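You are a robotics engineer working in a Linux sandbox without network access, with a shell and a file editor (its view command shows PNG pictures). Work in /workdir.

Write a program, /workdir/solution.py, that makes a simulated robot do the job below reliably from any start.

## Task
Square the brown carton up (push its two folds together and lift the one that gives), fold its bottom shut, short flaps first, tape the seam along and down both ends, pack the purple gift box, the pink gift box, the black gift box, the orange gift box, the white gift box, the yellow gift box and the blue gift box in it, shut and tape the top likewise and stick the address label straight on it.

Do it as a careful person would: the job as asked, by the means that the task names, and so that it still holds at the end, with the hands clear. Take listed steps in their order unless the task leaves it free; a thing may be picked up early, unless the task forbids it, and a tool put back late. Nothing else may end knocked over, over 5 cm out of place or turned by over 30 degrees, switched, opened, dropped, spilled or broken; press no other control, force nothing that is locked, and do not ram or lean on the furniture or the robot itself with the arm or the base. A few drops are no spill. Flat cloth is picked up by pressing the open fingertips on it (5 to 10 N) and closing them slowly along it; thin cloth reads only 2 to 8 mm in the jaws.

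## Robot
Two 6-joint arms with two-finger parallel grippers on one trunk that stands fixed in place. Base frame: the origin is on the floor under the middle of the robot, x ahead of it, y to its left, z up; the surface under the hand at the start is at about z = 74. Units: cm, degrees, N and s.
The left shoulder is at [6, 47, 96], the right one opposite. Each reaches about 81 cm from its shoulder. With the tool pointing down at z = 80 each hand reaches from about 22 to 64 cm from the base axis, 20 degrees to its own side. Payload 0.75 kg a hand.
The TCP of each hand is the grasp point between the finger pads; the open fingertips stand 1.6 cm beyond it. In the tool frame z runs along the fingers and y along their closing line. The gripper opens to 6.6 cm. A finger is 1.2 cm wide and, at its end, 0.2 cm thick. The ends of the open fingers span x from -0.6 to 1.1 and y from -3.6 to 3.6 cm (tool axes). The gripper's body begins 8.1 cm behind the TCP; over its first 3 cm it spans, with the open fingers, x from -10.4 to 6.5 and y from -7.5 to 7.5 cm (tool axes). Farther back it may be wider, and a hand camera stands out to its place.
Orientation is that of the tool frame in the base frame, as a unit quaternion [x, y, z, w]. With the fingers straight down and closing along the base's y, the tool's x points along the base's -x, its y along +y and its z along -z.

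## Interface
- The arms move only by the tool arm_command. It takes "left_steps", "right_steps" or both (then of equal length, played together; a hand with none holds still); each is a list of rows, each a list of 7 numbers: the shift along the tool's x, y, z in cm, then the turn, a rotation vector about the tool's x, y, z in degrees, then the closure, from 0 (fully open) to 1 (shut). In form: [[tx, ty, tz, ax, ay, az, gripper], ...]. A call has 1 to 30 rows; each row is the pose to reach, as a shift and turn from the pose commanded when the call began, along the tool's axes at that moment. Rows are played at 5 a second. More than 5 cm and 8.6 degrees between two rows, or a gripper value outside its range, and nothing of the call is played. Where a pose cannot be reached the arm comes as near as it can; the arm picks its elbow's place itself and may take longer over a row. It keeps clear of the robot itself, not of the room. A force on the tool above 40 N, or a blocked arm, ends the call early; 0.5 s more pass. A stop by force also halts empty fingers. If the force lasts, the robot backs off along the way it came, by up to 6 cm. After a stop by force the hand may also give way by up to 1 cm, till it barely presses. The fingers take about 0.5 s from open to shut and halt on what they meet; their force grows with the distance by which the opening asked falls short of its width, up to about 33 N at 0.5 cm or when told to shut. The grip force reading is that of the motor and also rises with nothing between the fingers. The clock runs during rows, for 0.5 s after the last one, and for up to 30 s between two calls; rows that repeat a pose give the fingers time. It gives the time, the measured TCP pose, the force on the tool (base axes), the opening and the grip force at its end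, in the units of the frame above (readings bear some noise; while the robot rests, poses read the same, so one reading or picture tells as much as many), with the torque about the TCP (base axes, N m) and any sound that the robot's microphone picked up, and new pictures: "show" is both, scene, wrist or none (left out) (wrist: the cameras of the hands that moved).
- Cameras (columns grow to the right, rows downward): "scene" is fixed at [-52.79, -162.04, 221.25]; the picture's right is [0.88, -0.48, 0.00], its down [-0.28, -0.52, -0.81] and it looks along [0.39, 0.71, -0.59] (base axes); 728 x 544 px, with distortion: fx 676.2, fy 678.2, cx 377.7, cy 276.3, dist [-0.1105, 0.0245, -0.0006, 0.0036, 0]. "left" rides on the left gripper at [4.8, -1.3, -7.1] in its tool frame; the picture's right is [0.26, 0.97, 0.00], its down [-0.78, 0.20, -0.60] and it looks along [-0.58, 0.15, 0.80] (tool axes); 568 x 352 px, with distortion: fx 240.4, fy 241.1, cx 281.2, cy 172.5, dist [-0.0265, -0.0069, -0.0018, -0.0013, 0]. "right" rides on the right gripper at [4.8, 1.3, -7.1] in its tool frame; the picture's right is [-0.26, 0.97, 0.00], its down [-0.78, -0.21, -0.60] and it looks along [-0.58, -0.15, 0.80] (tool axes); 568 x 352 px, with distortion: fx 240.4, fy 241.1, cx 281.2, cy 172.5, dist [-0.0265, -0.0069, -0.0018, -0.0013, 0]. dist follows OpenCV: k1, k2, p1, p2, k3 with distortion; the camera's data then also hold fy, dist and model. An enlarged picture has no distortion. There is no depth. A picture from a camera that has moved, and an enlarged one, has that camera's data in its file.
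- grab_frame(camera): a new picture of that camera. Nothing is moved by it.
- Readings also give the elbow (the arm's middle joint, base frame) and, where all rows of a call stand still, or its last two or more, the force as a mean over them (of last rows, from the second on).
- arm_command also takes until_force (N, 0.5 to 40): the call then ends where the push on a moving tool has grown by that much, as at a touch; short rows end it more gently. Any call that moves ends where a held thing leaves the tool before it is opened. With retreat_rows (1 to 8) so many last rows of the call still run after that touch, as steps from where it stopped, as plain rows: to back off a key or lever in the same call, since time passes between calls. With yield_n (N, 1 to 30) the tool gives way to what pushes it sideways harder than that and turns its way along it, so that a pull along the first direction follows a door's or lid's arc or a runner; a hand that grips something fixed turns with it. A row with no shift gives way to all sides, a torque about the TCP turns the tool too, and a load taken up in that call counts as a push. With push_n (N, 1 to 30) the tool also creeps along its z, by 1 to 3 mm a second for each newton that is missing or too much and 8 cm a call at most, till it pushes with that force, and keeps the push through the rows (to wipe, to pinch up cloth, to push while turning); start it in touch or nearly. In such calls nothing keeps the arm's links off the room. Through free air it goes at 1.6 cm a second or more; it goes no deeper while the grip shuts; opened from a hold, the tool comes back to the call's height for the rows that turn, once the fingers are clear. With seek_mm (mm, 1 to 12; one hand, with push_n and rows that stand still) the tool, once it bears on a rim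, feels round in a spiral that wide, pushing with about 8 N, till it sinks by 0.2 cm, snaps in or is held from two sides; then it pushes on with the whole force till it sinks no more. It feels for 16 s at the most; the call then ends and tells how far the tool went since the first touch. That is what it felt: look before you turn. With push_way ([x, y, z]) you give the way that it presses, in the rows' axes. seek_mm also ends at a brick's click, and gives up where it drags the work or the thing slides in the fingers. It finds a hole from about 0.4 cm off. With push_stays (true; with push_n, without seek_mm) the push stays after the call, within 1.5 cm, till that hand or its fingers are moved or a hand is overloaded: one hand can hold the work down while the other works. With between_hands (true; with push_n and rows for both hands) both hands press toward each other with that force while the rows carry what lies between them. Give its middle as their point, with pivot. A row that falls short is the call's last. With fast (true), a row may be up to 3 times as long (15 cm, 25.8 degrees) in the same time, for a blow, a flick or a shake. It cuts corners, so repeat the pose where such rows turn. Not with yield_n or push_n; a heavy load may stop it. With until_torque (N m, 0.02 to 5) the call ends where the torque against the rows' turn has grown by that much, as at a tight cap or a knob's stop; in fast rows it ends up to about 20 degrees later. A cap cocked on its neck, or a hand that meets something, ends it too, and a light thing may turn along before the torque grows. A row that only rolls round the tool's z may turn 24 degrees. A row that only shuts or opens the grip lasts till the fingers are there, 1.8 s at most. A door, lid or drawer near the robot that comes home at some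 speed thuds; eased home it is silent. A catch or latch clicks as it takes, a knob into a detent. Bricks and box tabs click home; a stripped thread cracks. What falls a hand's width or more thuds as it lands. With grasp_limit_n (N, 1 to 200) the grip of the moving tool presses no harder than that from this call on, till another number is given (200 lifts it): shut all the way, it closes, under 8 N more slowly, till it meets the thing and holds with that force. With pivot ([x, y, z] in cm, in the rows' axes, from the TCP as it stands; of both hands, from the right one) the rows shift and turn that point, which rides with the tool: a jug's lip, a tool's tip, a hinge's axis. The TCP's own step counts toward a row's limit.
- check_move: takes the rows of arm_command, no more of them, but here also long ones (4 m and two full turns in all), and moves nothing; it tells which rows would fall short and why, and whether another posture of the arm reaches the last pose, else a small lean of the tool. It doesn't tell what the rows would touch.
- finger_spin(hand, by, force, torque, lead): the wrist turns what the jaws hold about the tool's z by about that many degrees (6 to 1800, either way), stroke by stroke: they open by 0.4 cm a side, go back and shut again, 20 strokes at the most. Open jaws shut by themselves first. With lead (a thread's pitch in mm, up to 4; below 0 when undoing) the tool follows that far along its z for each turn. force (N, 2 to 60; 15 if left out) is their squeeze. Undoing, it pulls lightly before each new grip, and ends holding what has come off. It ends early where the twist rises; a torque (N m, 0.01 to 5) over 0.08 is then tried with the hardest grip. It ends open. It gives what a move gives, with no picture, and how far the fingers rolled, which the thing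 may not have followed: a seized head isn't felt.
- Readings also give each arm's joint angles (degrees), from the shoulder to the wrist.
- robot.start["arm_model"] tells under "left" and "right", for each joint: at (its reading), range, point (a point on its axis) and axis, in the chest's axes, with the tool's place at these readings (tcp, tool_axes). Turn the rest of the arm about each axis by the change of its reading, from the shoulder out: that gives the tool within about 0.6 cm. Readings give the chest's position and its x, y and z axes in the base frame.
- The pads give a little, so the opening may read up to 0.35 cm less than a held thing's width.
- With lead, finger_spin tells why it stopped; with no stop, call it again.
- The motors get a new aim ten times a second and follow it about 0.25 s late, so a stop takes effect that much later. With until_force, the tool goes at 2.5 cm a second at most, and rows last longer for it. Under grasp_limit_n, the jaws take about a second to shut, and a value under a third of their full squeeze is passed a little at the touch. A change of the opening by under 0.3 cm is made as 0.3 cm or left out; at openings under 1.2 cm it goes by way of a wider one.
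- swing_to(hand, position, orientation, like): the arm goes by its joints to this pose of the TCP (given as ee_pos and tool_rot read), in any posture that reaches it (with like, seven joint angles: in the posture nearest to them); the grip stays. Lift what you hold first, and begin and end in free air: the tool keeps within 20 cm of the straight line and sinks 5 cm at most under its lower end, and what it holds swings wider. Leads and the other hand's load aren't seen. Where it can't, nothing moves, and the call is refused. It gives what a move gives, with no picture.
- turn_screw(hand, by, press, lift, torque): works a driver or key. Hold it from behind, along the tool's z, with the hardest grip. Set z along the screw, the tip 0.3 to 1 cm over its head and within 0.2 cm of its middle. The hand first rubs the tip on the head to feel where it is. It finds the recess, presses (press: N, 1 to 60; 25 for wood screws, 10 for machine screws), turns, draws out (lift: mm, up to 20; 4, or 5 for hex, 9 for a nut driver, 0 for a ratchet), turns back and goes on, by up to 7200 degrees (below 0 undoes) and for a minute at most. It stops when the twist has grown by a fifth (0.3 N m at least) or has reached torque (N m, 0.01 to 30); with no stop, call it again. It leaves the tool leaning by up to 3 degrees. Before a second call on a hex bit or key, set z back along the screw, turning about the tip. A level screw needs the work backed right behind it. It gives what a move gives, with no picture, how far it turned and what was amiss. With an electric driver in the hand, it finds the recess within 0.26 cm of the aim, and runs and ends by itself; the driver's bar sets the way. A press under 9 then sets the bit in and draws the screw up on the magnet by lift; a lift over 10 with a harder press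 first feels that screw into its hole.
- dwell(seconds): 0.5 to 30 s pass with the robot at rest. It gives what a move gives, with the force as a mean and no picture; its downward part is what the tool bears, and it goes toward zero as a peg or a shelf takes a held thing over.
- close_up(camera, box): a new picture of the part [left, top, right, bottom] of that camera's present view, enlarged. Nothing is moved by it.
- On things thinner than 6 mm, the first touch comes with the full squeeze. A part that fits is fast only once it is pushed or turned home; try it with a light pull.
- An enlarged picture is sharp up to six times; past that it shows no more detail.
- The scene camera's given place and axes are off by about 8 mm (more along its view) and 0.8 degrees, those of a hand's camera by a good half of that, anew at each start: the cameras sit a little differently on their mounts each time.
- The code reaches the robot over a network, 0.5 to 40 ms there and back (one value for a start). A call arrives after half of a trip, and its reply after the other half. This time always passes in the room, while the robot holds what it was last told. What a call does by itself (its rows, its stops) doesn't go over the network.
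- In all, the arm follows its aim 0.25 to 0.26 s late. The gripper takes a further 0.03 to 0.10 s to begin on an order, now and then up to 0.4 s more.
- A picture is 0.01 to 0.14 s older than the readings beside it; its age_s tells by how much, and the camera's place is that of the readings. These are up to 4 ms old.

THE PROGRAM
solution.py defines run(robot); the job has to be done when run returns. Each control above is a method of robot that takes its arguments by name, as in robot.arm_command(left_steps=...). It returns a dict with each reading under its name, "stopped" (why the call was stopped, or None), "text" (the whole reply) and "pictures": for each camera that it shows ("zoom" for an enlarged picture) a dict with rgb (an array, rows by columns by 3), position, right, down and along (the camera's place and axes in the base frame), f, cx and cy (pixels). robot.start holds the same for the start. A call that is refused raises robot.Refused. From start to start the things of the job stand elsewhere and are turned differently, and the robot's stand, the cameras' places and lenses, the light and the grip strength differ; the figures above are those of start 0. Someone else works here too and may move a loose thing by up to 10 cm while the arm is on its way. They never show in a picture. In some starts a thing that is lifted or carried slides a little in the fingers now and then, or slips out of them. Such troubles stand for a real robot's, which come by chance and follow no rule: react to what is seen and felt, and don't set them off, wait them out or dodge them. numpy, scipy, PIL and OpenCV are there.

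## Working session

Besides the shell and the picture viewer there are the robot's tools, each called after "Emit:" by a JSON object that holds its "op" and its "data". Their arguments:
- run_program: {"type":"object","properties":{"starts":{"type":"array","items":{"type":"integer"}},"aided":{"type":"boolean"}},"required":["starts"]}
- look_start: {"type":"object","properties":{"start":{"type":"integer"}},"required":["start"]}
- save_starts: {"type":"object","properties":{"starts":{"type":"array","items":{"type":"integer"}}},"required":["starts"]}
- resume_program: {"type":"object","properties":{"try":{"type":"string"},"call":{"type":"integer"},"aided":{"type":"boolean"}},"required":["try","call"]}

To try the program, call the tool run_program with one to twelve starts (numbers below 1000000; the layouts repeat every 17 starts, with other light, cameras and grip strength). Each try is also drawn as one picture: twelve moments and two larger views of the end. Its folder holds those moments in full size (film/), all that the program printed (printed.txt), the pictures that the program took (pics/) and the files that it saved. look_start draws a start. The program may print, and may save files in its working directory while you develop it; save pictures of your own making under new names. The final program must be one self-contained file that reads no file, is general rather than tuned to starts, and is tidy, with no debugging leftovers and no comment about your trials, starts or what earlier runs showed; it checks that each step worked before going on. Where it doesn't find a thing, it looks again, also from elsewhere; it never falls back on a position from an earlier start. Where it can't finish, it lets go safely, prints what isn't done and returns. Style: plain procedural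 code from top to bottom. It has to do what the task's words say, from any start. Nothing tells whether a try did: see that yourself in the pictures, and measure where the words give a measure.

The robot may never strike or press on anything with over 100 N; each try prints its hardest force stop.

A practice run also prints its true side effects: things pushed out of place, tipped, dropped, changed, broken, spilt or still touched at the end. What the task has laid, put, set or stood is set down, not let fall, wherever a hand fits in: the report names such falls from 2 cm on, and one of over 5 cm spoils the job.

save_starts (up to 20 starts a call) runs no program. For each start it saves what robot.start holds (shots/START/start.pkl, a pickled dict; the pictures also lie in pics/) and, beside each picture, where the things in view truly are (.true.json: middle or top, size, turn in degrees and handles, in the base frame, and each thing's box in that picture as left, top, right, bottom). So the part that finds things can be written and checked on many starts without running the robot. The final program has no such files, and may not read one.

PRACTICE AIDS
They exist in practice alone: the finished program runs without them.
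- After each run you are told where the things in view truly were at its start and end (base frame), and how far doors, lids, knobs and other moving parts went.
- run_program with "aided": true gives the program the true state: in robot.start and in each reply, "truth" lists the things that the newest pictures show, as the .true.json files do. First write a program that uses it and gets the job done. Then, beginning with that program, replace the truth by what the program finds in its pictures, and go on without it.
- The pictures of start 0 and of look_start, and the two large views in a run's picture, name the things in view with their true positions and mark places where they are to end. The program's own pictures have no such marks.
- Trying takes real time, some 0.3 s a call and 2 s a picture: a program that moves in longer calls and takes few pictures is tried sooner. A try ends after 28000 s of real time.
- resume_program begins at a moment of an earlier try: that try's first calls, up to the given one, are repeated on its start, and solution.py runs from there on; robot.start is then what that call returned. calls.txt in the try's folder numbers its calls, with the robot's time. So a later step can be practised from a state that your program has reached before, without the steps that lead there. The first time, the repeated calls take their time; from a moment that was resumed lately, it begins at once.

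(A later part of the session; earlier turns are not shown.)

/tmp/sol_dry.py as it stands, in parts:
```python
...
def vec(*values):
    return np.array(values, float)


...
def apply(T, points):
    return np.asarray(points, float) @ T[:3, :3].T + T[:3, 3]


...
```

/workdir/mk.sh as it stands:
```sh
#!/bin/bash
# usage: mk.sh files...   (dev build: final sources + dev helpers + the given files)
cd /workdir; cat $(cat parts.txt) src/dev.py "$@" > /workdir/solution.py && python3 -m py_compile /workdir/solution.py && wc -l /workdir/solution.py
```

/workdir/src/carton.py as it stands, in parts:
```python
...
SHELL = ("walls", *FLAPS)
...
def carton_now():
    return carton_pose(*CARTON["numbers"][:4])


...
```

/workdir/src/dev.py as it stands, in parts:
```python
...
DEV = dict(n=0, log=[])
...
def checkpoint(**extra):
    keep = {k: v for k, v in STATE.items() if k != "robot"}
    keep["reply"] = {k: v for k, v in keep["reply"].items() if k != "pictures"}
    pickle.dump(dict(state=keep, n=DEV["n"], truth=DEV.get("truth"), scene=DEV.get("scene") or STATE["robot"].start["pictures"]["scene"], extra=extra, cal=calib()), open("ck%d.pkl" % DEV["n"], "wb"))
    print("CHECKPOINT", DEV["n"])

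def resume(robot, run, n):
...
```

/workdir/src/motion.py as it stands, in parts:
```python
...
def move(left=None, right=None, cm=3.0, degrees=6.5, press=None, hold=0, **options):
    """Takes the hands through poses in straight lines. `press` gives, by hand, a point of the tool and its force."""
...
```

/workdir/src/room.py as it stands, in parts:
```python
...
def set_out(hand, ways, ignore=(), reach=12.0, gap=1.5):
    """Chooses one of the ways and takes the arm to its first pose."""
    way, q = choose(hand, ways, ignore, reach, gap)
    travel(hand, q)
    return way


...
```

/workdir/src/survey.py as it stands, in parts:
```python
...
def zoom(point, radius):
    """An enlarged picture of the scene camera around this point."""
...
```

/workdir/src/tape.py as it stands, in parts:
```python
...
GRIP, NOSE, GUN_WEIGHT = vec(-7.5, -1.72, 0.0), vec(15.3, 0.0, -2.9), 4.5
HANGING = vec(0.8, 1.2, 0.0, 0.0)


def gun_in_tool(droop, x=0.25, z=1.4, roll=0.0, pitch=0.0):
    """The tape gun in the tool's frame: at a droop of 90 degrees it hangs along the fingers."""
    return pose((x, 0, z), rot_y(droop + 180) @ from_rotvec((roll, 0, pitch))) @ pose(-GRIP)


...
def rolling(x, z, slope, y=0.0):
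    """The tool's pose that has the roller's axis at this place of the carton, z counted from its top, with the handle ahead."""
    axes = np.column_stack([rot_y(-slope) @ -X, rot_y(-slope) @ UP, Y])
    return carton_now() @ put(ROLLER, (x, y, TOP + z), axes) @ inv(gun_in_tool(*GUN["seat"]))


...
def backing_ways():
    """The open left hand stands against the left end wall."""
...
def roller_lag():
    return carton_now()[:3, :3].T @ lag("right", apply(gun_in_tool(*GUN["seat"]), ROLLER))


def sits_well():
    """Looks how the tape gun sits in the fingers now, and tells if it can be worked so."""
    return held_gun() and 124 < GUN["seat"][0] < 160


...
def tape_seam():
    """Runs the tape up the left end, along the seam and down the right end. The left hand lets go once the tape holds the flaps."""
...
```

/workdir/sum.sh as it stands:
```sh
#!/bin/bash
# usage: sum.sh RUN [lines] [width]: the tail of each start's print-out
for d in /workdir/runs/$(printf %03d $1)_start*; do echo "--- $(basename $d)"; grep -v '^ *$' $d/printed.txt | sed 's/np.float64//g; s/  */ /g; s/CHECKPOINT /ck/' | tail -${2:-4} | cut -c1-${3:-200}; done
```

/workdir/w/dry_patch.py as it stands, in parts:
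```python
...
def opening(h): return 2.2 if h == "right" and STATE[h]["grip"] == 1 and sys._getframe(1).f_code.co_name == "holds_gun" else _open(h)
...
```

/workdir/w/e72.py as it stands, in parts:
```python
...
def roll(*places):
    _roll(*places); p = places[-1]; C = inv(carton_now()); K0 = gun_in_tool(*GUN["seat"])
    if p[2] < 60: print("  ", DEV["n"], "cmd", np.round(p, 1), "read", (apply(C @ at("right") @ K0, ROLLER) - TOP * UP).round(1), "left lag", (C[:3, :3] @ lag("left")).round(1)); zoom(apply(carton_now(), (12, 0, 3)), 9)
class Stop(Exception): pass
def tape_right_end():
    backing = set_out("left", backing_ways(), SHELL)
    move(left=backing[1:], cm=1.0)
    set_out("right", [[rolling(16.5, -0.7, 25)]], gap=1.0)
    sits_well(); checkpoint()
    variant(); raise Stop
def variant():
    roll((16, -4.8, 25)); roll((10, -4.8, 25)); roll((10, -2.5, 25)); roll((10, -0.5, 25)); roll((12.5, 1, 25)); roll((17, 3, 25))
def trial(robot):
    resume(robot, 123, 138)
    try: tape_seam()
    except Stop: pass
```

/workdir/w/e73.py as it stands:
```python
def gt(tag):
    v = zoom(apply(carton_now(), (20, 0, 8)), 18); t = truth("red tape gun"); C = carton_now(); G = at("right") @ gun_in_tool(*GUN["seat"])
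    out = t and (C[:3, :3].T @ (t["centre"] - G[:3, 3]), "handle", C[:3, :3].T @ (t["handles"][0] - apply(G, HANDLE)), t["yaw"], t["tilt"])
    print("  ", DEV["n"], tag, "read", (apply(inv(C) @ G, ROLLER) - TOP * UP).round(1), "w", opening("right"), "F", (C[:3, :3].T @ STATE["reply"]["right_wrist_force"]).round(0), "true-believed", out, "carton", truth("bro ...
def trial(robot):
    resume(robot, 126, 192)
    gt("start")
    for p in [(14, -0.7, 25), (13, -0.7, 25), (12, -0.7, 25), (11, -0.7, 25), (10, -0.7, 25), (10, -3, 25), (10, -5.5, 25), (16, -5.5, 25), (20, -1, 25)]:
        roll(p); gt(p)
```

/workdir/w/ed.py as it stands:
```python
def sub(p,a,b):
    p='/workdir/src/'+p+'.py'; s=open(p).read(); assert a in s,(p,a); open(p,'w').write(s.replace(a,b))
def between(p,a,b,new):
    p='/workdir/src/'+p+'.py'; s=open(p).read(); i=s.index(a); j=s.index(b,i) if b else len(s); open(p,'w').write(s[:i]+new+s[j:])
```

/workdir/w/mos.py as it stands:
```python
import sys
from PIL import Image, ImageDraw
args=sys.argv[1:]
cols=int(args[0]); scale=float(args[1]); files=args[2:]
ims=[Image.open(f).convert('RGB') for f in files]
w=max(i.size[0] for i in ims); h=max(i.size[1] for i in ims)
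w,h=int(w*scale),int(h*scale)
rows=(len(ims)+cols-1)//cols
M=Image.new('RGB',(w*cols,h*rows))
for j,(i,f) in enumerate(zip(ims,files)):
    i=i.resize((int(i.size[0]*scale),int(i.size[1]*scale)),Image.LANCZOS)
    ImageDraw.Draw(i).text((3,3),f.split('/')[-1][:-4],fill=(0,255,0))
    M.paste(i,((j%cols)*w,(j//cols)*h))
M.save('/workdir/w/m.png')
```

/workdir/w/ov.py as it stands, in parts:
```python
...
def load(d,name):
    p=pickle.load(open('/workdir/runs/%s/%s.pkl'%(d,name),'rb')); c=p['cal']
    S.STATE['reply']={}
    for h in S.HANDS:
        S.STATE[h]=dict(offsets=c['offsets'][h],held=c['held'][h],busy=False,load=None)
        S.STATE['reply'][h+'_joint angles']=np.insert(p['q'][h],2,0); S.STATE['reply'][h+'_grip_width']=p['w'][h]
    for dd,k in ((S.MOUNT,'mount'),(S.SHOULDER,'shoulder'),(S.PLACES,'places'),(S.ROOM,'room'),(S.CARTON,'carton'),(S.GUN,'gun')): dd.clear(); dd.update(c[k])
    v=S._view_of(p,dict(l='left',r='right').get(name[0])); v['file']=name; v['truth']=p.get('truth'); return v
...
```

View /workdir/w/m.png

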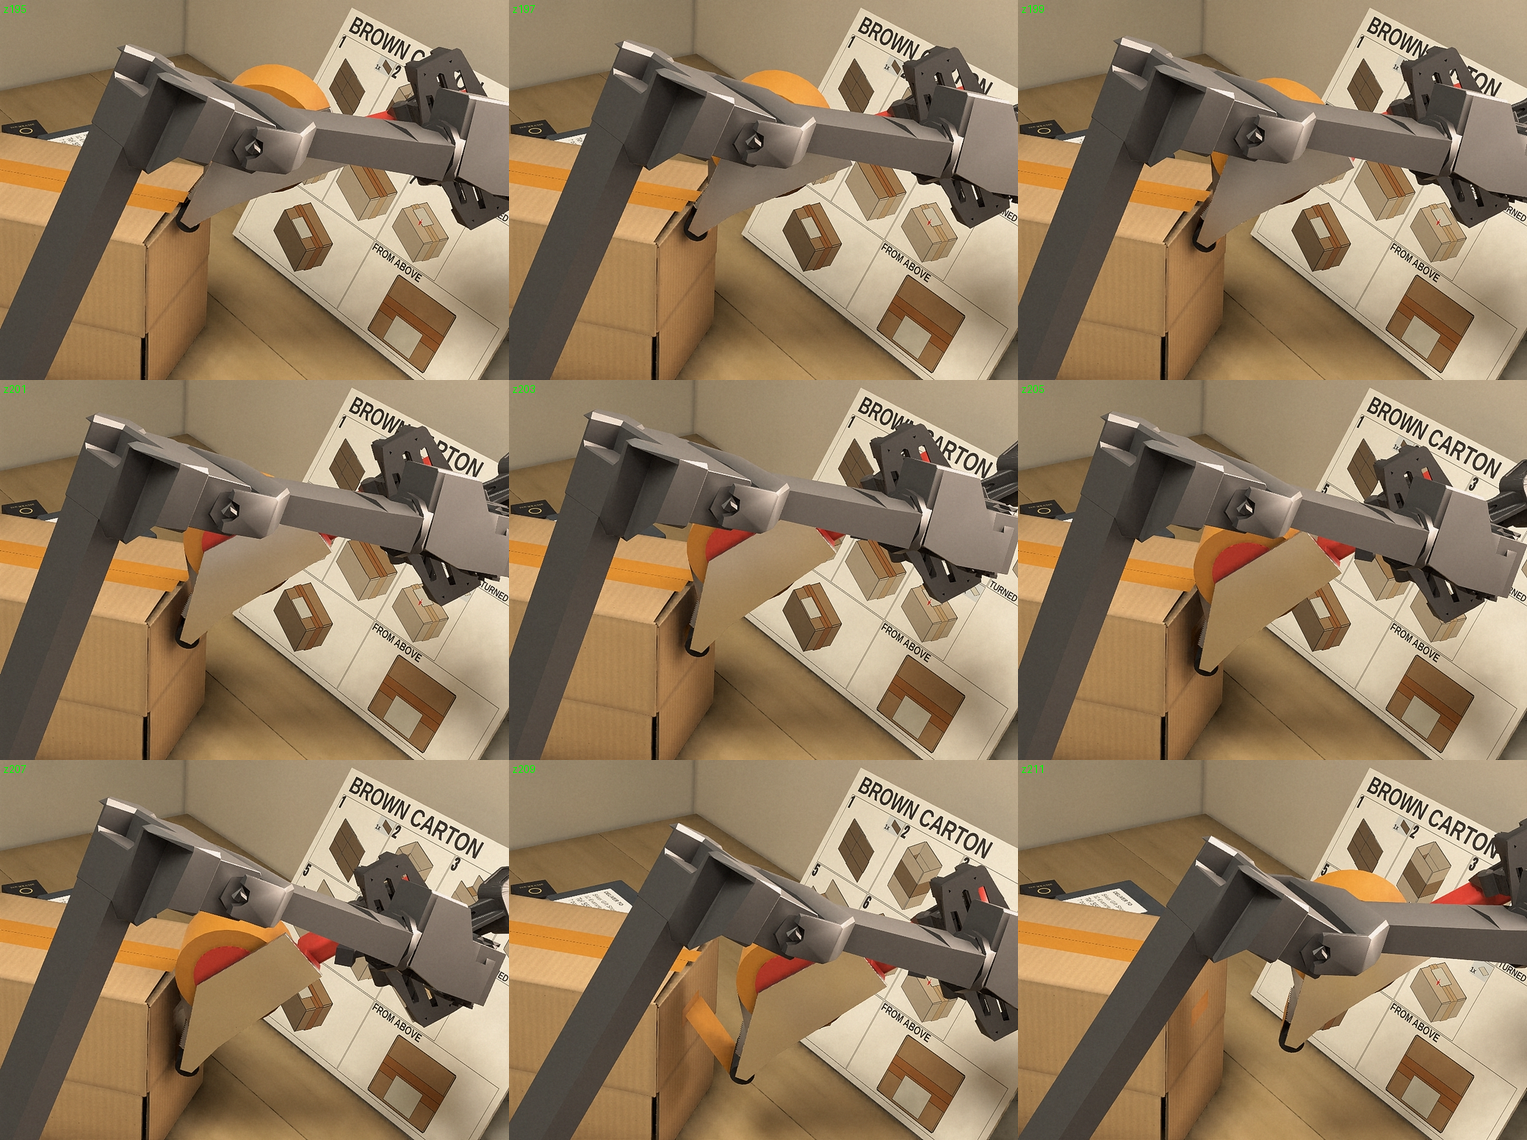

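```bash
cd /workdir && python3 - <<'E'
s=open('w/e73.py').read()
s=s[:s.index('def trial')]+'''def trial(robot):
    resume(robot, 126, 192); s = 5
    roll((16.5, -0.7, s)); gt("start")
    for p in [(13.5, -0.7, s), (12.5, -0.7, s), (11.7, -0.7, s), (11, -0.7, s), (11, -3, s), (11, -5.5, s), (16, -5.5, s), (20, -1, 25)]:
        roll(p); gt(p)
'''
open('w/e73.py','w').write(s)
E
./mk.sh w/e73.py
```

```text
2681 /workdir/solution.py
```

Emit:
{"op": "resume_program", "data": {"try": "126_start209", "call": 192, "aided": true}}

```text
start 209: the program ran to its end; ended at 360 s after 18 calls; force stops 0; side effects: order carton left is still touched; order gun is still touched; picture: runs/128_start209/film.png
truly, at the start (base frame, cm): purple gift box middle [26.6, 20.2, 75.9], turned -87.0 degrees; brown carton inside top [35.2, 2.5, 82.8], turned -90.0 degrees; pink gift box middle [24.4, 28.7, 75.9], turned 148.0 degrees; black gift box middle [58.2, 0.0, 75.9], turned -158.0 degrees; orange gift box middle [38.0, 39.8, 75.9], turned -177.0 degrees; white gift box middle [43.0, -51.0, 75.9], turned -14.0 degrees; yellow gift box middle [32.4, -56.6, 75.9], turned 162.0 degrees; blue gift box middle [55.4, -55.3, 75.9], turned 118.0 degrees; address label middle [51.2, 26.0, 81.5], turned -90.0 degrees; brown carton left bottom flap middle [30.7, 6.0, 74.9], turned to 0.0 degrees (shut 90.0, open 0.0); brown carton left wall middle [39.7, 6.0, 74.9], turned to 2.0 degrees (shut 90.0, open 0.0); brown carton front bottom flap middle [30.3, 2.5, 74.2], turned to 0.0 degrees (shut 90.0, open 0.0); brown carton left top flap middle [48.7, 6.0, 74.9], turned to 0.0 degrees (shut 90.0, open 0.0); brown carton back bottom flap middle [30.3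, -14.5, 75.2], turned to 0.0 degrees (shut 90.0, open 0.0); brown carton right bottom flap middle [30.7, -18.0, 74.5], turned to -0.0 degrees (shut 90.0, open 0.0); brown carton front top flap middle [49.1, 2.5, 74.2], turned to 0.0 degrees (shut 90.0, open 0.0)
truly, at the end (base frame, cm): brown carton middle [29.4, -8.1, 87.6], turned -48.0 degrees; purple gift box middle [26.6, 20.2, 75.9], turned -87.0 degrees; brown carton inside top [35.8, -2.3, 92.1], turned -48.0 degrees; pink gift box middle [24.4, 28.7, 75.9], turned 148.0 degrees; black gift box middle [51.6, 41.7, 75.9], turned 174.0 degrees; orange gift box middle [38.0, 39.8, 75.9], turned -177.0 degrees; white gift box middle [43.0, -51.0, 75.9], turned -14.0 degrees; yellow gift box middle [32.4, -56.6, 75.9], turned 162.0 degrees; blue gift box middle [55.4, -55.3, 75.9], turned 118.0 degrees; address label middle [51.2, 26.0, 81.5], turned -90.0 degrees; brown carton left wall middle [27.9, 6.5, 87.6], turned to 87.7 degrees (shut 90.0, open 0.0); brown carton left bottom flap middle [30.6, 3.3, 91.4], turned to 101.9 degrees (shut 90.0, open 0.0); red tape gun middle [55.0, -26.2, 101.2], turned 136.0 degrees; brown carton left top flap middle [27.9, 6.5, 78.7], turned to -0.0 degrees (shut 90.0, open 0.0); brown carton front bottom flap middle [32.6, -5.2, 92.8], turned to 89.0 degrees (shut 90.0, open 0.0); brown carton back bottom flap middle [39.5, 0.1, 92.8], turned to 88.7 degrees (shut 90.0, open 0.0)
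truly, parts that move: brown carton left bottom flap turns from 90 (shut) to 0 (open) degrees: 0 at the start, 0 to 102.1 on the way, 101.9 at the end; brown carton left wall turns from 90 (shut) to 0 (open) degrees: 2 at the start, 2 to 87.7 on the way, 87.7 at the end; brown carton front bottom flap turns from 90 (shut) to 0 (open) degrees: 0 at the start, 0 to 89 on the way, 89 at the end; brown carton left top flap turns from 90 (shut) to 0 (open) degrees: 0 at the start, 0 to 0 on the way, -0 at the end; brown carton back bottom flap turns from 90 (shut) to 0 (open) degrees: 0 at the start, 0 to 88.7 on the way, 88.7 at the end; brown carton right bottom flap turns from 90 (shut) to 0 (open) degrees: -0 at the start, -0 to -0 on the way, -0 at the end; brown carton front top flap turns from 90 (shut) to 0 (open) degrees: 0 at the start, 0 to 0 on the way, 0 at the end
```

```bash
cd /workdir && ./sum.sh 128 12 230 | sed 's/array//g'; cd runs/128_start209; python3 /workdir/w/mos.py 3 0.6 $(ls z*.png | tail -6)
```

```text
--- 128_start209
 194 start read [16.6 0.4 -0.2] w 2.26 F [-8. -7. -2.] true-believed (([-0.79, -0.35, -0.62]), 'handle', ([-0.29, -0.3 , 0.01]), 130.0, 87) carton [36.0, -2.2, 92.1]
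 196 (13.5, -0.7, 5) read [13.8 0.3 -0.4] w 2.26 F [ 8. 8. -7.] true-believed (([-0.71, -0.44, -0.68]), 'handle', ([-0.28, -0.35, 0.01]), 130.0, 87) carton [35.9, -2.2, 92.1]
 198 (12.5, -0.7, 5) read [13.4 0.5 -0.5] w 2.36 F [11. 6. -7.] true-believed (([-0.68, -0.46, -1.02]), 'handle', ([-0.18, -0.3 , 0.11]), 129.0, 87) carton [35.9, -2.2, 92.1]
 200 (11.7, -0.7, 5) read [13.3 0.7 -0.5] w 2.38 F [14. 6. -6.] true-believed (([-0.7 , -0.54, -1.16]), 'handle', ([-0.21, -0.27, 0.13]), 129.0, 86) carton [35.9, -2.2, 92.1]
 202 (11, -0.7, 5) read [12.7 0.8 -0.6] w 2.57 F [14. 6. -6.] true-believed (([-0.62, -1. , -1.78]), 'handle', ([-0.23, -0.35, 0.12]), 130.0, 80) carton [35.9, -2.2, 92.1]
 204 (11, -3, 5) read [12.5 0.8 -2.7] w 2.55 F [ 7. 1. -1.] true-believed (([-0.69, -1.06, -1.81]), 'handle', ([-0.24, -0.31, 0.15]), 130.0, 80) carton [35.9, -2.2, 92.5]
 206 (11, -5.5, 5) read [12.2 0.7 -5.2] w 2.57 F [ 0. -7. -1.] true-believed (([-0.61, -1.03, -1.83]), 'handle', ([-0.24, -0.29, 0.11]), 131.0, 80) carton [36.0, -2.5, 93.2]
 208 (16, -5.5, 5) read [16. 0.4 -4.9] w 2.57 F [-7. -6. -2.] true-believed (([-0.66, -1.11, -1.8 ]), 'handle', ([-0.16, -0.31, 0.18]), 132.0, 80) carton [35.8, -2.3, 92.1]
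 210 (20, -1, 25) read [19.9 0.4 -0.5] w 2.45 F [ 1. 0. -7.] true-believed (([-0.46, -1.44, -1.55]), 'handle', ([-0.58, -0.35, 0.01]), 136.0, 86) carton [35.8, -2.3, 92.1]
```

View /workdir/w/m.png

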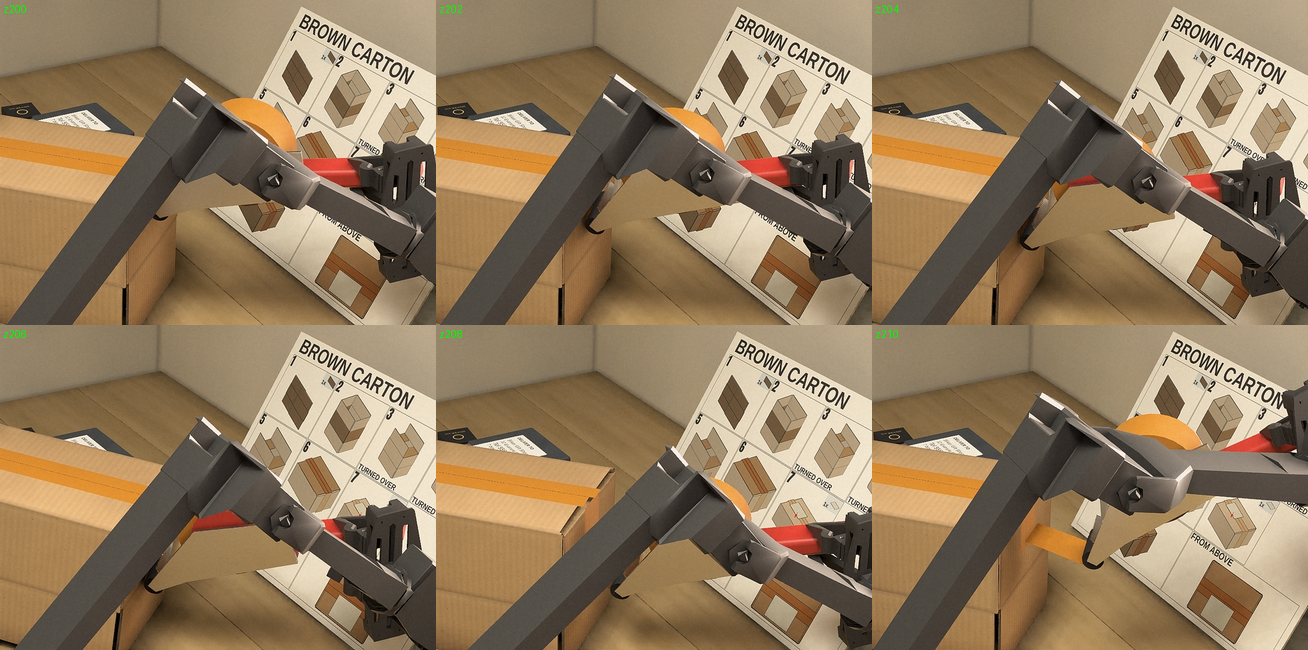

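```bash
cd /workdir && python3 - <<'E'
s=open('w/e73.py').read()
s=s[:s.index('def trial')]+'''def trial(robot):
    resume(robot, 126, 192); s = 5
    roll((16.5, 1.5, s)); gt("start")
    for p in [(13.5, 1.5, s), (12.6, 1.5, s), (12.6, 0.5, s), (12.6, -1, s), (12.6, -3.5, s)]:
        roll(p); gt(p)
    roll((18, -3.5, s), (25, -2, 50), (27, -2, 70)); zoom(apply(carton_now(), (12, 0, 3)), 10)
'''
open('w/e73.py','w').write(s)
E
./mk.sh w/e73.py
cat > w/t4.py <<'E'
import sys,glob,os,pickle,numpy as np
for d in sys.argv[1:]:
    out=[]
    for f in sorted(glob.glob(d+'/z[0-9]*.pkl')):
        p=pickle.load(open(f,'rb'))
        if 'gun' not in p['cal']['places'] and 'seat' in p['cal']['gun']: out.append('%.2f'%p['w']['right'])
    print(d[-3:],' '.join(out[:18]))
E
python3 w/t4.py runs/123_start*
```

```text
2682 /workdir/solution.py
200 2.18 2.18 2.18 2.18 2.18 2.18 2.18 2.24 2.18 2.18 2.18 2.18 2.18 2.18 2.18 2.18
201 2.18 2.18 2.18 2.18 2.18 2.18 2.18 2.18 2.18 2.18 2.18 2.18 2.18 2.18 2.18 2.44 2.18 2.18
202 2.17 2.17 2.17 2.17 2.17 2.17 2.17 2.20 2.17 2.17 2.17 2.17 2.17 2.17 2.17 2.20
203 2.17 2.17 2.17 2.17 2.17 2.17 2.17 2.30 2.17 2.17 2.17 2.17 2.17 2.17 2.17 2.32
204 2.17 2.17 2.17 2.17 2.17 2.17 2.17 2.27 2.17 2.17 2.17 2.17 2.17 2.17 2.17 2.34
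205 2.17 2.17 2.17 2.17 2.17 2.17 2.17 2.34 2.17 2.17 2.17 2.17 2.17 2.17 2.19 2.31
206 2.18 2.19 2.18 2.18 2.18 2.18 2.18 2.18 2.18 2.18 2.18 2.18 2.18 2.34 2.18 2.18 2.18 2.18
207 2.17 2.17 2.17 2.17 2.17 2.17 2.17 2.22 2.17 2.17 2.17 2.17 2.17 2.17 2.17 2.21
208 2.19 2.19 2.19 2.19 2.19 2.19 2.19 2.35 2.19 2.19 2.19 2.19 2.19 2.19 2.19 2.32 2.19 2.19
209 2.18 2.18 2.18 2.18 2.18 2.18 2.19 2.38 2.18 2.18 2.18 2.18 2.18 2.18 2.18 2.38 2.18 2.18
```

Emit:
{"op": "resume_program", "data": {"try": "126_start209", "call": 192, "aided": true}}

```text
start 209: the program ran to its end; ended at 361 s after 15 calls; force stops 0; side effects: order carton left is still touched; order gun is still touched; picture: runs/129_start209/film.png
truly, at the start (base frame, cm): purple gift box middle [26.6, 20.2, 75.9], turned -87.0 degrees; brown carton inside top [35.2, 2.5, 82.8], turned -90.0 degrees; pink gift box middle [24.4, 28.7, 75.9], turned 148.0 degrees; black gift box middle [58.2, 0.0, 75.9], turned -158.0 degrees; orange gift box middle [38.0, 39.8, 75.9], turned -177.0 degrees; white gift box middle [43.0, -51.0, 75.9], turned -14.0 degrees; yellow gift box middle [32.4, -56.6, 75.9], turned 162.0 degrees; blue gift box middle [55.4, -55.3, 75.9], turned 118.0 degrees; address label middle [51.2, 26.0, 81.5], turned -90.0 degrees; brown carton left bottom flap middle [30.7, 6.0, 74.9], turned to 0.0 degrees (shut 90.0, open 0.0); brown carton left wall middle [39.7, 6.0, 74.9], turned to 2.0 degrees (shut 90.0, open 0.0); brown carton front bottom flap middle [30.3, 2.5, 74.2], turned to 0.0 degrees (shut 90.0, open 0.0); brown carton left top flap middle [48.7, 6.0, 74.9], turned to 0.0 degrees (shut 90.0, open 0.0); brown carton back bottom flap middle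 [30.3, -14.5, 75.2], turned to 0.0 degrees (shut 90.0, open 0.0); brown carton right bottom flap middle [30.7, -18.0, 74.5], turned to -0.0 degrees (shut 90.0, open 0.0); brown carton front top flap middle [49.1, 2.5, 74.2], turned to 0.0 degrees (shut 90.0, open 0.0)
truly, at the end (base frame, cm): brown carton middle [29.5, -7.9, 87.6], turned -49.0 degrees; purple gift box middle [26.6, 20.2, 75.9], turned -87.0 degrees; brown carton inside top [36.0, -2.3, 92.1], turned -49.0 degrees; pink gift box middle [24.4, 28.7, 75.9], turned 148.0 degrees; orange gift box middle [38.0, 39.8, 75.9], turned -177.0 degrees; white gift box middle [43.0, -51.0, 75.9], turned -14.0 degrees; yellow gift box middle [32.4, -56.6, 75.9], turned 162.0 degrees; blue gift box middle [55.4, -55.3, 75.9], turned 118.0 degrees; address label middle [51.2, 26.0, 81.5], turned -90.0 degrees; brown carton left wall middle [28.3, 6.7, 87.6], turned to 87.7 degrees (shut 90.0, open 0.0); brown carton left bottom flap middle [30.9, 3.4, 91.5], turned to 101.4 degrees (shut 90.0, open 0.0); red tape gun middle [53.8, -22.9, 105.7], turned 127.0 degrees; brown carton left top flap middle [28.3, 6.7, 78.7], turned to -0.0 degrees (shut 90.0, open 0.0); brown carton front bottom flap middle [32.7, -5.1, 92.8], turned to 89.0 degrees (shut 90.0, open 0.0); brown carton back bottom flap middle [39.8, 0.1, 92.8], turned to 88.7 degrees (shut 90.0, open 0.0); brown carton back wall middle [43.0, 2.9, 87.6], turned to 92.3 degrees (shut 90.0, open 0.0)
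truly, parts that move: brown carton left bottom flap turns from 90 (shut) to 0 (open) degrees: 0 at the start, 0 to 102.1 on the way, 101.4 at the end; brown carton left wall turns from 90 (shut) to 0 (open) degrees: 2 at the start, 2 to 87.7 on the way, 87.7 at the end; brown carton front bottom flap turns from 90 (shut) to 0 (open) degrees: 0 at the start, 0 to 89 on the way, 89 at the end; brown carton left top flap turns from 90 (shut) to 0 (open) degrees: 0 at the start, 0 to 0 on the way, -0 at the end; brown carton back bottom flap turns from 90 (shut) to 0 (open) degrees: 0 at the start, 0 to 88.7 on the way, 88.7 at the end; brown carton right bottom flap turns from 90 (shut) to 0 (open) degrees: -0 at the start, -0 to -0 on the way, -0 at the end; brown carton front top flap turns from 90 (shut) to 0 (open) degrees: 0 at the start, 0 to 0 on the way, 0 at the end; brown carton back wall turns from 90 (shut) to 0 (open) degrees: 92.3 at the start, 92.3 to 92.3 on the way, 92.3 at the end
```

```bash
cd /workdir && ./sum.sh 129 12 230 | sed 's/array//g'; cd runs/129_start209; python3 /workdir/w/mos.py 2 0.6 $(ls z*.png | tail -2)
```

```text
--- 129_start209
 194 start read [16.6 0.2 1.9] w 2.18 F [-8. -6. -2.] true-believed (([-0.55, -0.39, -0.11]), 'handle', ([-0.05, -0.35, 0.01]), 130.0, 88) carton [36.0, -2.2, 92.1]
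 196 (13.5, 1.5, 5) read [13.5 0.2 1.8] w 2.18 F [ 7. 9. -7.] true-believed (([-0.56, -0.36, -0.07]), 'handle', ([-0.05, -0.36, 0.03]), 130.0, 88) carton [36.0, -2.2, 92.1]
 198 (12.6, 1.5, 5) read [12.6 0.2 1.7] w 2.18 F [ 7. 7. -7.] true-believed (([-0.54, -0.42, -0.1 ]), 'handle', ([-0.12, -0.33, -0.01]), 130.0, 88) carton [36.0, -2.2, 92.1]
 200 (12.6, 0.5, 5) read [12.7 0.5 1.6] w 2.18 F [1. 1. 0.] true-believed (([-0.57, -0.31, -0.12]), 'handle', ([-0.12, -0.31, -0.03]), 129.0, 88) carton [36.0, -2.2, 92.1]
 202 (12.6, -1, 5) read [12.6 0.7 0.9] w 2.18 F [0. 1. 1.] true-believed (([-0.49, -0.37, 0.09]), 'handle', ([-0.15, -0.3 , -0.1 ]), 129.0, 89) carton [36.0, -2.2, 92.1]
 204 (12.6, -3.5, 5) read [12.6 0.7 -1. ] w 2.3 F [1. 0. 3.] true-believed (([-0.38, -0.38, 0.8 ]), 'handle', ([-0.08, -0.37, -0.16]), 129.0, 88) carton [36.0, -2.2, 92.1]
```

View /workdir/w/m.png

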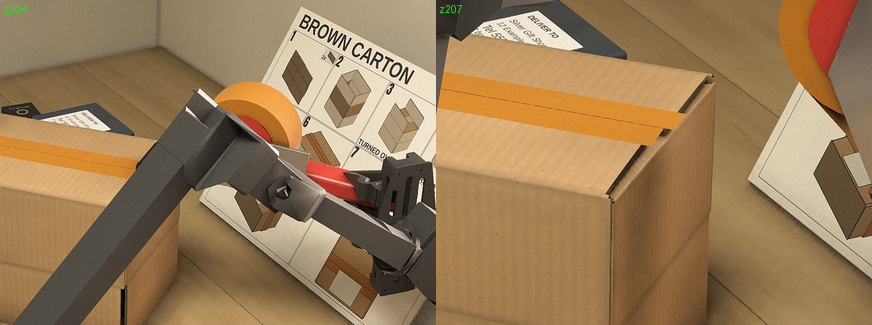

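```bash
cd /workdir && python3 - <<'E'
import sys; sys.path.insert(0,'/workdir/w')
from ed import *
sub('tape','def gun_in_tool(droop, x=0.25, z=1.4,','def gun_in_tool(droop, x=0.25, z=0.4,')
sub('tape','HANGING = vec(0.8, 1.2, 0.0, 0.0)','HANGING = vec(0.8, 0.3, 0.0, 0.0)')
s=open('w/e73.py').read()
s=s[:s.index('def trial')]+'''class Stop(Exception): pass
_roll = roll
def roll(*places):
    _roll(*places); p = places[-1]
    if p[2] == 88: print("  ", DEV["n"], "cmd", np.round(p, 1), "lag", roller_lag().round(1), "w", opening("right"))
def tape_right_end():
    backing = set_out("left", backing_ways(), SHELL)
    move(left=backing[1:], cm=1.0); s = 5
    set_out("right", [[rolling(16.5, -0.7, s)]], gap=1.0)
    sits_well(); checkpoint(); gt("start")
    for p in [(13.5, -0.7, s), (12.5, -0.7, s), (11.7, -0.7, s), (11.7, -3, s), (11.7, -5.3, s)]:
        roll(p); gt(p)
    roll((18, -4.5, s), (25, -2, 50), (27, -2, 70)); zoom(apply(carton_now(), (12, 0, 3)), 10); raise Stop
def trial(robot):
    resume(robot, 123, 138)
    try: tape_seam()
    except Stop: pass
'''
open('w/e74.py','w').write(s)
E
./mk.sh w/e74.py
```

```text
2693 /workdir/solution.py
```

Emit:
{"op": "resume_program", "data": {"try": "123_start209", "call": 138, "aided": true}}

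```text
start 209: the program ran to its end; ended at 564 s after 224 calls; force stops 0; side effects: order carton back bottom is still touched; order carton front bottom is still touched; picture: runs/130_start209/film.png
truly, at the start (base frame, cm): purple gift box middle [26.6, 20.2, 75.9], turned -87.0 degrees; brown carton inside top [35.2, 2.5, 82.8], turned -90.0 degrees; pink gift box middle [24.4, 28.7, 75.9], turned 148.0 degrees; black gift box middle [58.2, 0.0, 75.9], turned -158.0 degrees; orange gift box middle [38.0, 39.8, 75.9], turned -177.0 degrees; white gift box middle [43.0, -51.0, 75.9], turned -14.0 degrees; yellow gift box middle [32.4, -56.6, 75.9], turned 162.0 degrees; blue gift box middle [55.4, -55.3, 75.9], turned 118.0 degrees; address label middle [51.2, 26.0, 81.5], turned -90.0 degrees; brown carton left bottom flap middle [30.7, 6.0, 74.9], turned to 0.0 degrees (shut 90.0, open 0.0); brown carton left wall middle [39.7, 6.0, 74.9], turned to 2.0 degrees (shut 90.0, open 0.0); brown carton front bottom flap middle [30.3, 2.5, 74.2], turned to 0.0 degrees (shut 90.0, open 0.0); brown carton left top flap middle [48.7, 6.0, 74.9], turned to 0.0 degrees (shut 90.0, open 0.0); brown carton back bottom flap middle [30.3, -14.5, 75.2], turned to 0.0 degrees (shut 90.0, open 0.0); brown carton right bottom flap middle [30.7, -18.0, 74.5], turned to -0.0 degrees (shut 90.0, open 0.0); brown carton front top flap middle [49.1, 2.5, 74.2], turned to 0.0 degrees (shut 90.0, open 0.0)
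truly, at the end (base frame, cm): brown carton middle [36.6, -1.6, 87.6], turned -24.0 degrees; purple gift box middle [26.6, 20.2, 75.9], turned -87.0 degrees; brown carton inside top [40.1, 6.3, 92.1], turned -24.0 degrees; orange gift box middle [38.0, 39.8, 75.9], turned -177.0 degrees; white gift box middle [43.0, -51.0, 75.9], turned -14.0 degrees; yellow gift box middle [32.4, -56.6, 75.9], turned 162.0 degrees; blue gift box middle [55.4, -55.3, 75.9], turned 118.0 degrees; brown carton right bottom flap middle [47.2, 3.2, 91.7], turned to 98.4 degrees (shut 90.0, open 0.0); brown carton right wall middle [51.2, 1.5, 87.6], turned to 90.6 degrees (shut 90.0, open 0.0); brown carton back bottom flap middle [41.7, 10.5, 93.8], turned to 76.0 degrees (shut 90.0, open 0.0); brown carton front bottom flap middle [38.3, 2.3, 93.5], turned to 79.4 degrees (shut 90.0, open 0.0); brown carton back wall middle [43.4, 14.4, 87.6], turned to 89.4 degrees (shut 90.0, open 0.0); red tape gun middle [40.6, -38.1, 76.9], turned 3.0 degrees; brown carton left bottom flap middle [32.8, 9.6, 91.7], turned to 97.8 degrees (shut 90.0, open 0.0); brown carton front top flap middle [36.6, -1.7, 78.3], turned to -1.0 degrees (shut 90.0, open 0.0); brown carton left wall middle [28.8, 11.3, 87.6], turned to 90.6 degrees (shut 90.0, open 0.0)
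truly, parts that move: brown carton left bottom flap turns from 90 (shut) to 0 (open) degrees: 0 at the start, 0 to 103 on the way, 97.8 at the end; brown carton left wall turns from 90 (shut) to 0 (open) degrees: 2 at the start, 2 to 90.6 on the way, 90.6 at the end; brown carton front bottom flap turns from 90 (shut) to 0 (open) degrees: 0 at the start, 0 to 90.9 on the way, 79.4 at the end; brown carton left top flap turns from 90 (shut) to 0 (open) degrees: 0 at the start, 0 to 0 on the way, 0 at the end; brown carton back bottom flap turns from 90 (shut) to 0 (open) degrees: 0 at the start, 0 to 90.5 on the way, 76 at the end; brown carton right bottom flap turns from 90 (shut) to 0 (open) degrees: -0 at the start, -0 to 102.8 on the way, 98.4 at the end; brown carton front top flap turns from 90 (shut) to 0 (open) degrees: 0 at the start, -1 to 0.2 on the way, -1 at the end; brown carton right wall turns from 90 (shut) to 0 (open) degrees: 87.7 at the start, 87.7 to 90.6 on the way, 90.6 at the end
```

```bash
cd /workdir && ./sum.sh 130 30 230 | sed 's/array//g'; cd runs/130_start209; python3 /workdir/w/mos.py 2 0.6 $(ls z*.png | tail -2)
```

```text
--- 130_start209
gun [89.7 -0.3 1. -0.3 -1.7] 0.3 0.65
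gun [89.9 -0.3 1.1 -0.3 -1.5] 0.2 0.68
stopped: stopped in row 9 (right hand): the held thing left the tool; the commanded pose is now the measured one
fallen [ 41.1 -41. 7.4 0.2 0.3 0.1] 0.85/0.41 0.85/0.41 0.85/0.34 0.48/0.33
gun [145.6 0.6 0.6 0.1 -0.7] 0.5 0.12
gun [138.2 -0. 1.6 -0.3 -0.7] 0.3 0.62
gun [132.2 0.8 0.3 -0. -0.2] 2.7 0.17
 242 cmd [-9.3 -4.8 88. ] lag [-2.6 -0.1 -0.1] w 2.55
 243 cmd [-9.3 -4.8 88. ] lag [-2.6 -0.1 -0.2] w 2.57
gun [129.9 0.8 0.4 0. -0. ] 0.8 0.36
glance [ 35.1 0.6 -51.1 0.9 90. 90.8 106.6 110. ] 0.66
glance [ 35. 0.6 -51.9 1. 68.8 71.2 107.2 107.4] 0.63
gun [135. 0.8 0.3 -0. 0.1] 2.1 0.37
gun [144.3 0.6 0.4 0.1 -0.7] 0.6 0.1
gun [140.3 -0. 1.8 -0.3 -0.3] 0.3 0.64
gun [125.4 0.5 0.4 0. -0.4] 0.9 0.27
 287 cmd [-9.3 -4.8 88. ] lag [-1.7 -0. -0.3] w 2.31
 288 cmd [-8.8 -4.8 88. ] lag [-1.7 -0. -0.3] w 2.36
gun [137.2 0.8 0.4 0. -0.1] 1.2 0.46
glance [ 35.1 0.8 -52. 0.9 90.6 91.3 106.6 108.9] 0.65
glance [ 34.7 0.7 -51.4 0.7 71.3 75. 106.6 106.8] 0.71
gun [147.8 0.9 0.4 0. 0.2] 2.5 0.3
gun [147.4 0.9 0.8 -0. -0.3] 0.5 0.11
gun [137.9 -0. 1.7 -0. -0.8] 0.2 0.68
gun [125.2 0.7 0.4 0. -0.3] 1.0 0.27
 334 cmd [-9.3 -4.8 88. ] lag [-1.8 0.1 -0.2] w 2.26
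 335 cmd [-8.9 -4.8 88. ] lag [-1.9 -0. -0.2] w 2.3
gun [133.9 0.9 0.4 -0. -0.1] 1.5 0.35
glance [ 35.1 0.9 -51.9 1. 90.5 91.3 106.6 108.3] 0.62
gun [128. 0.8 0.4 0. -0.2] 1.6 0.27
```

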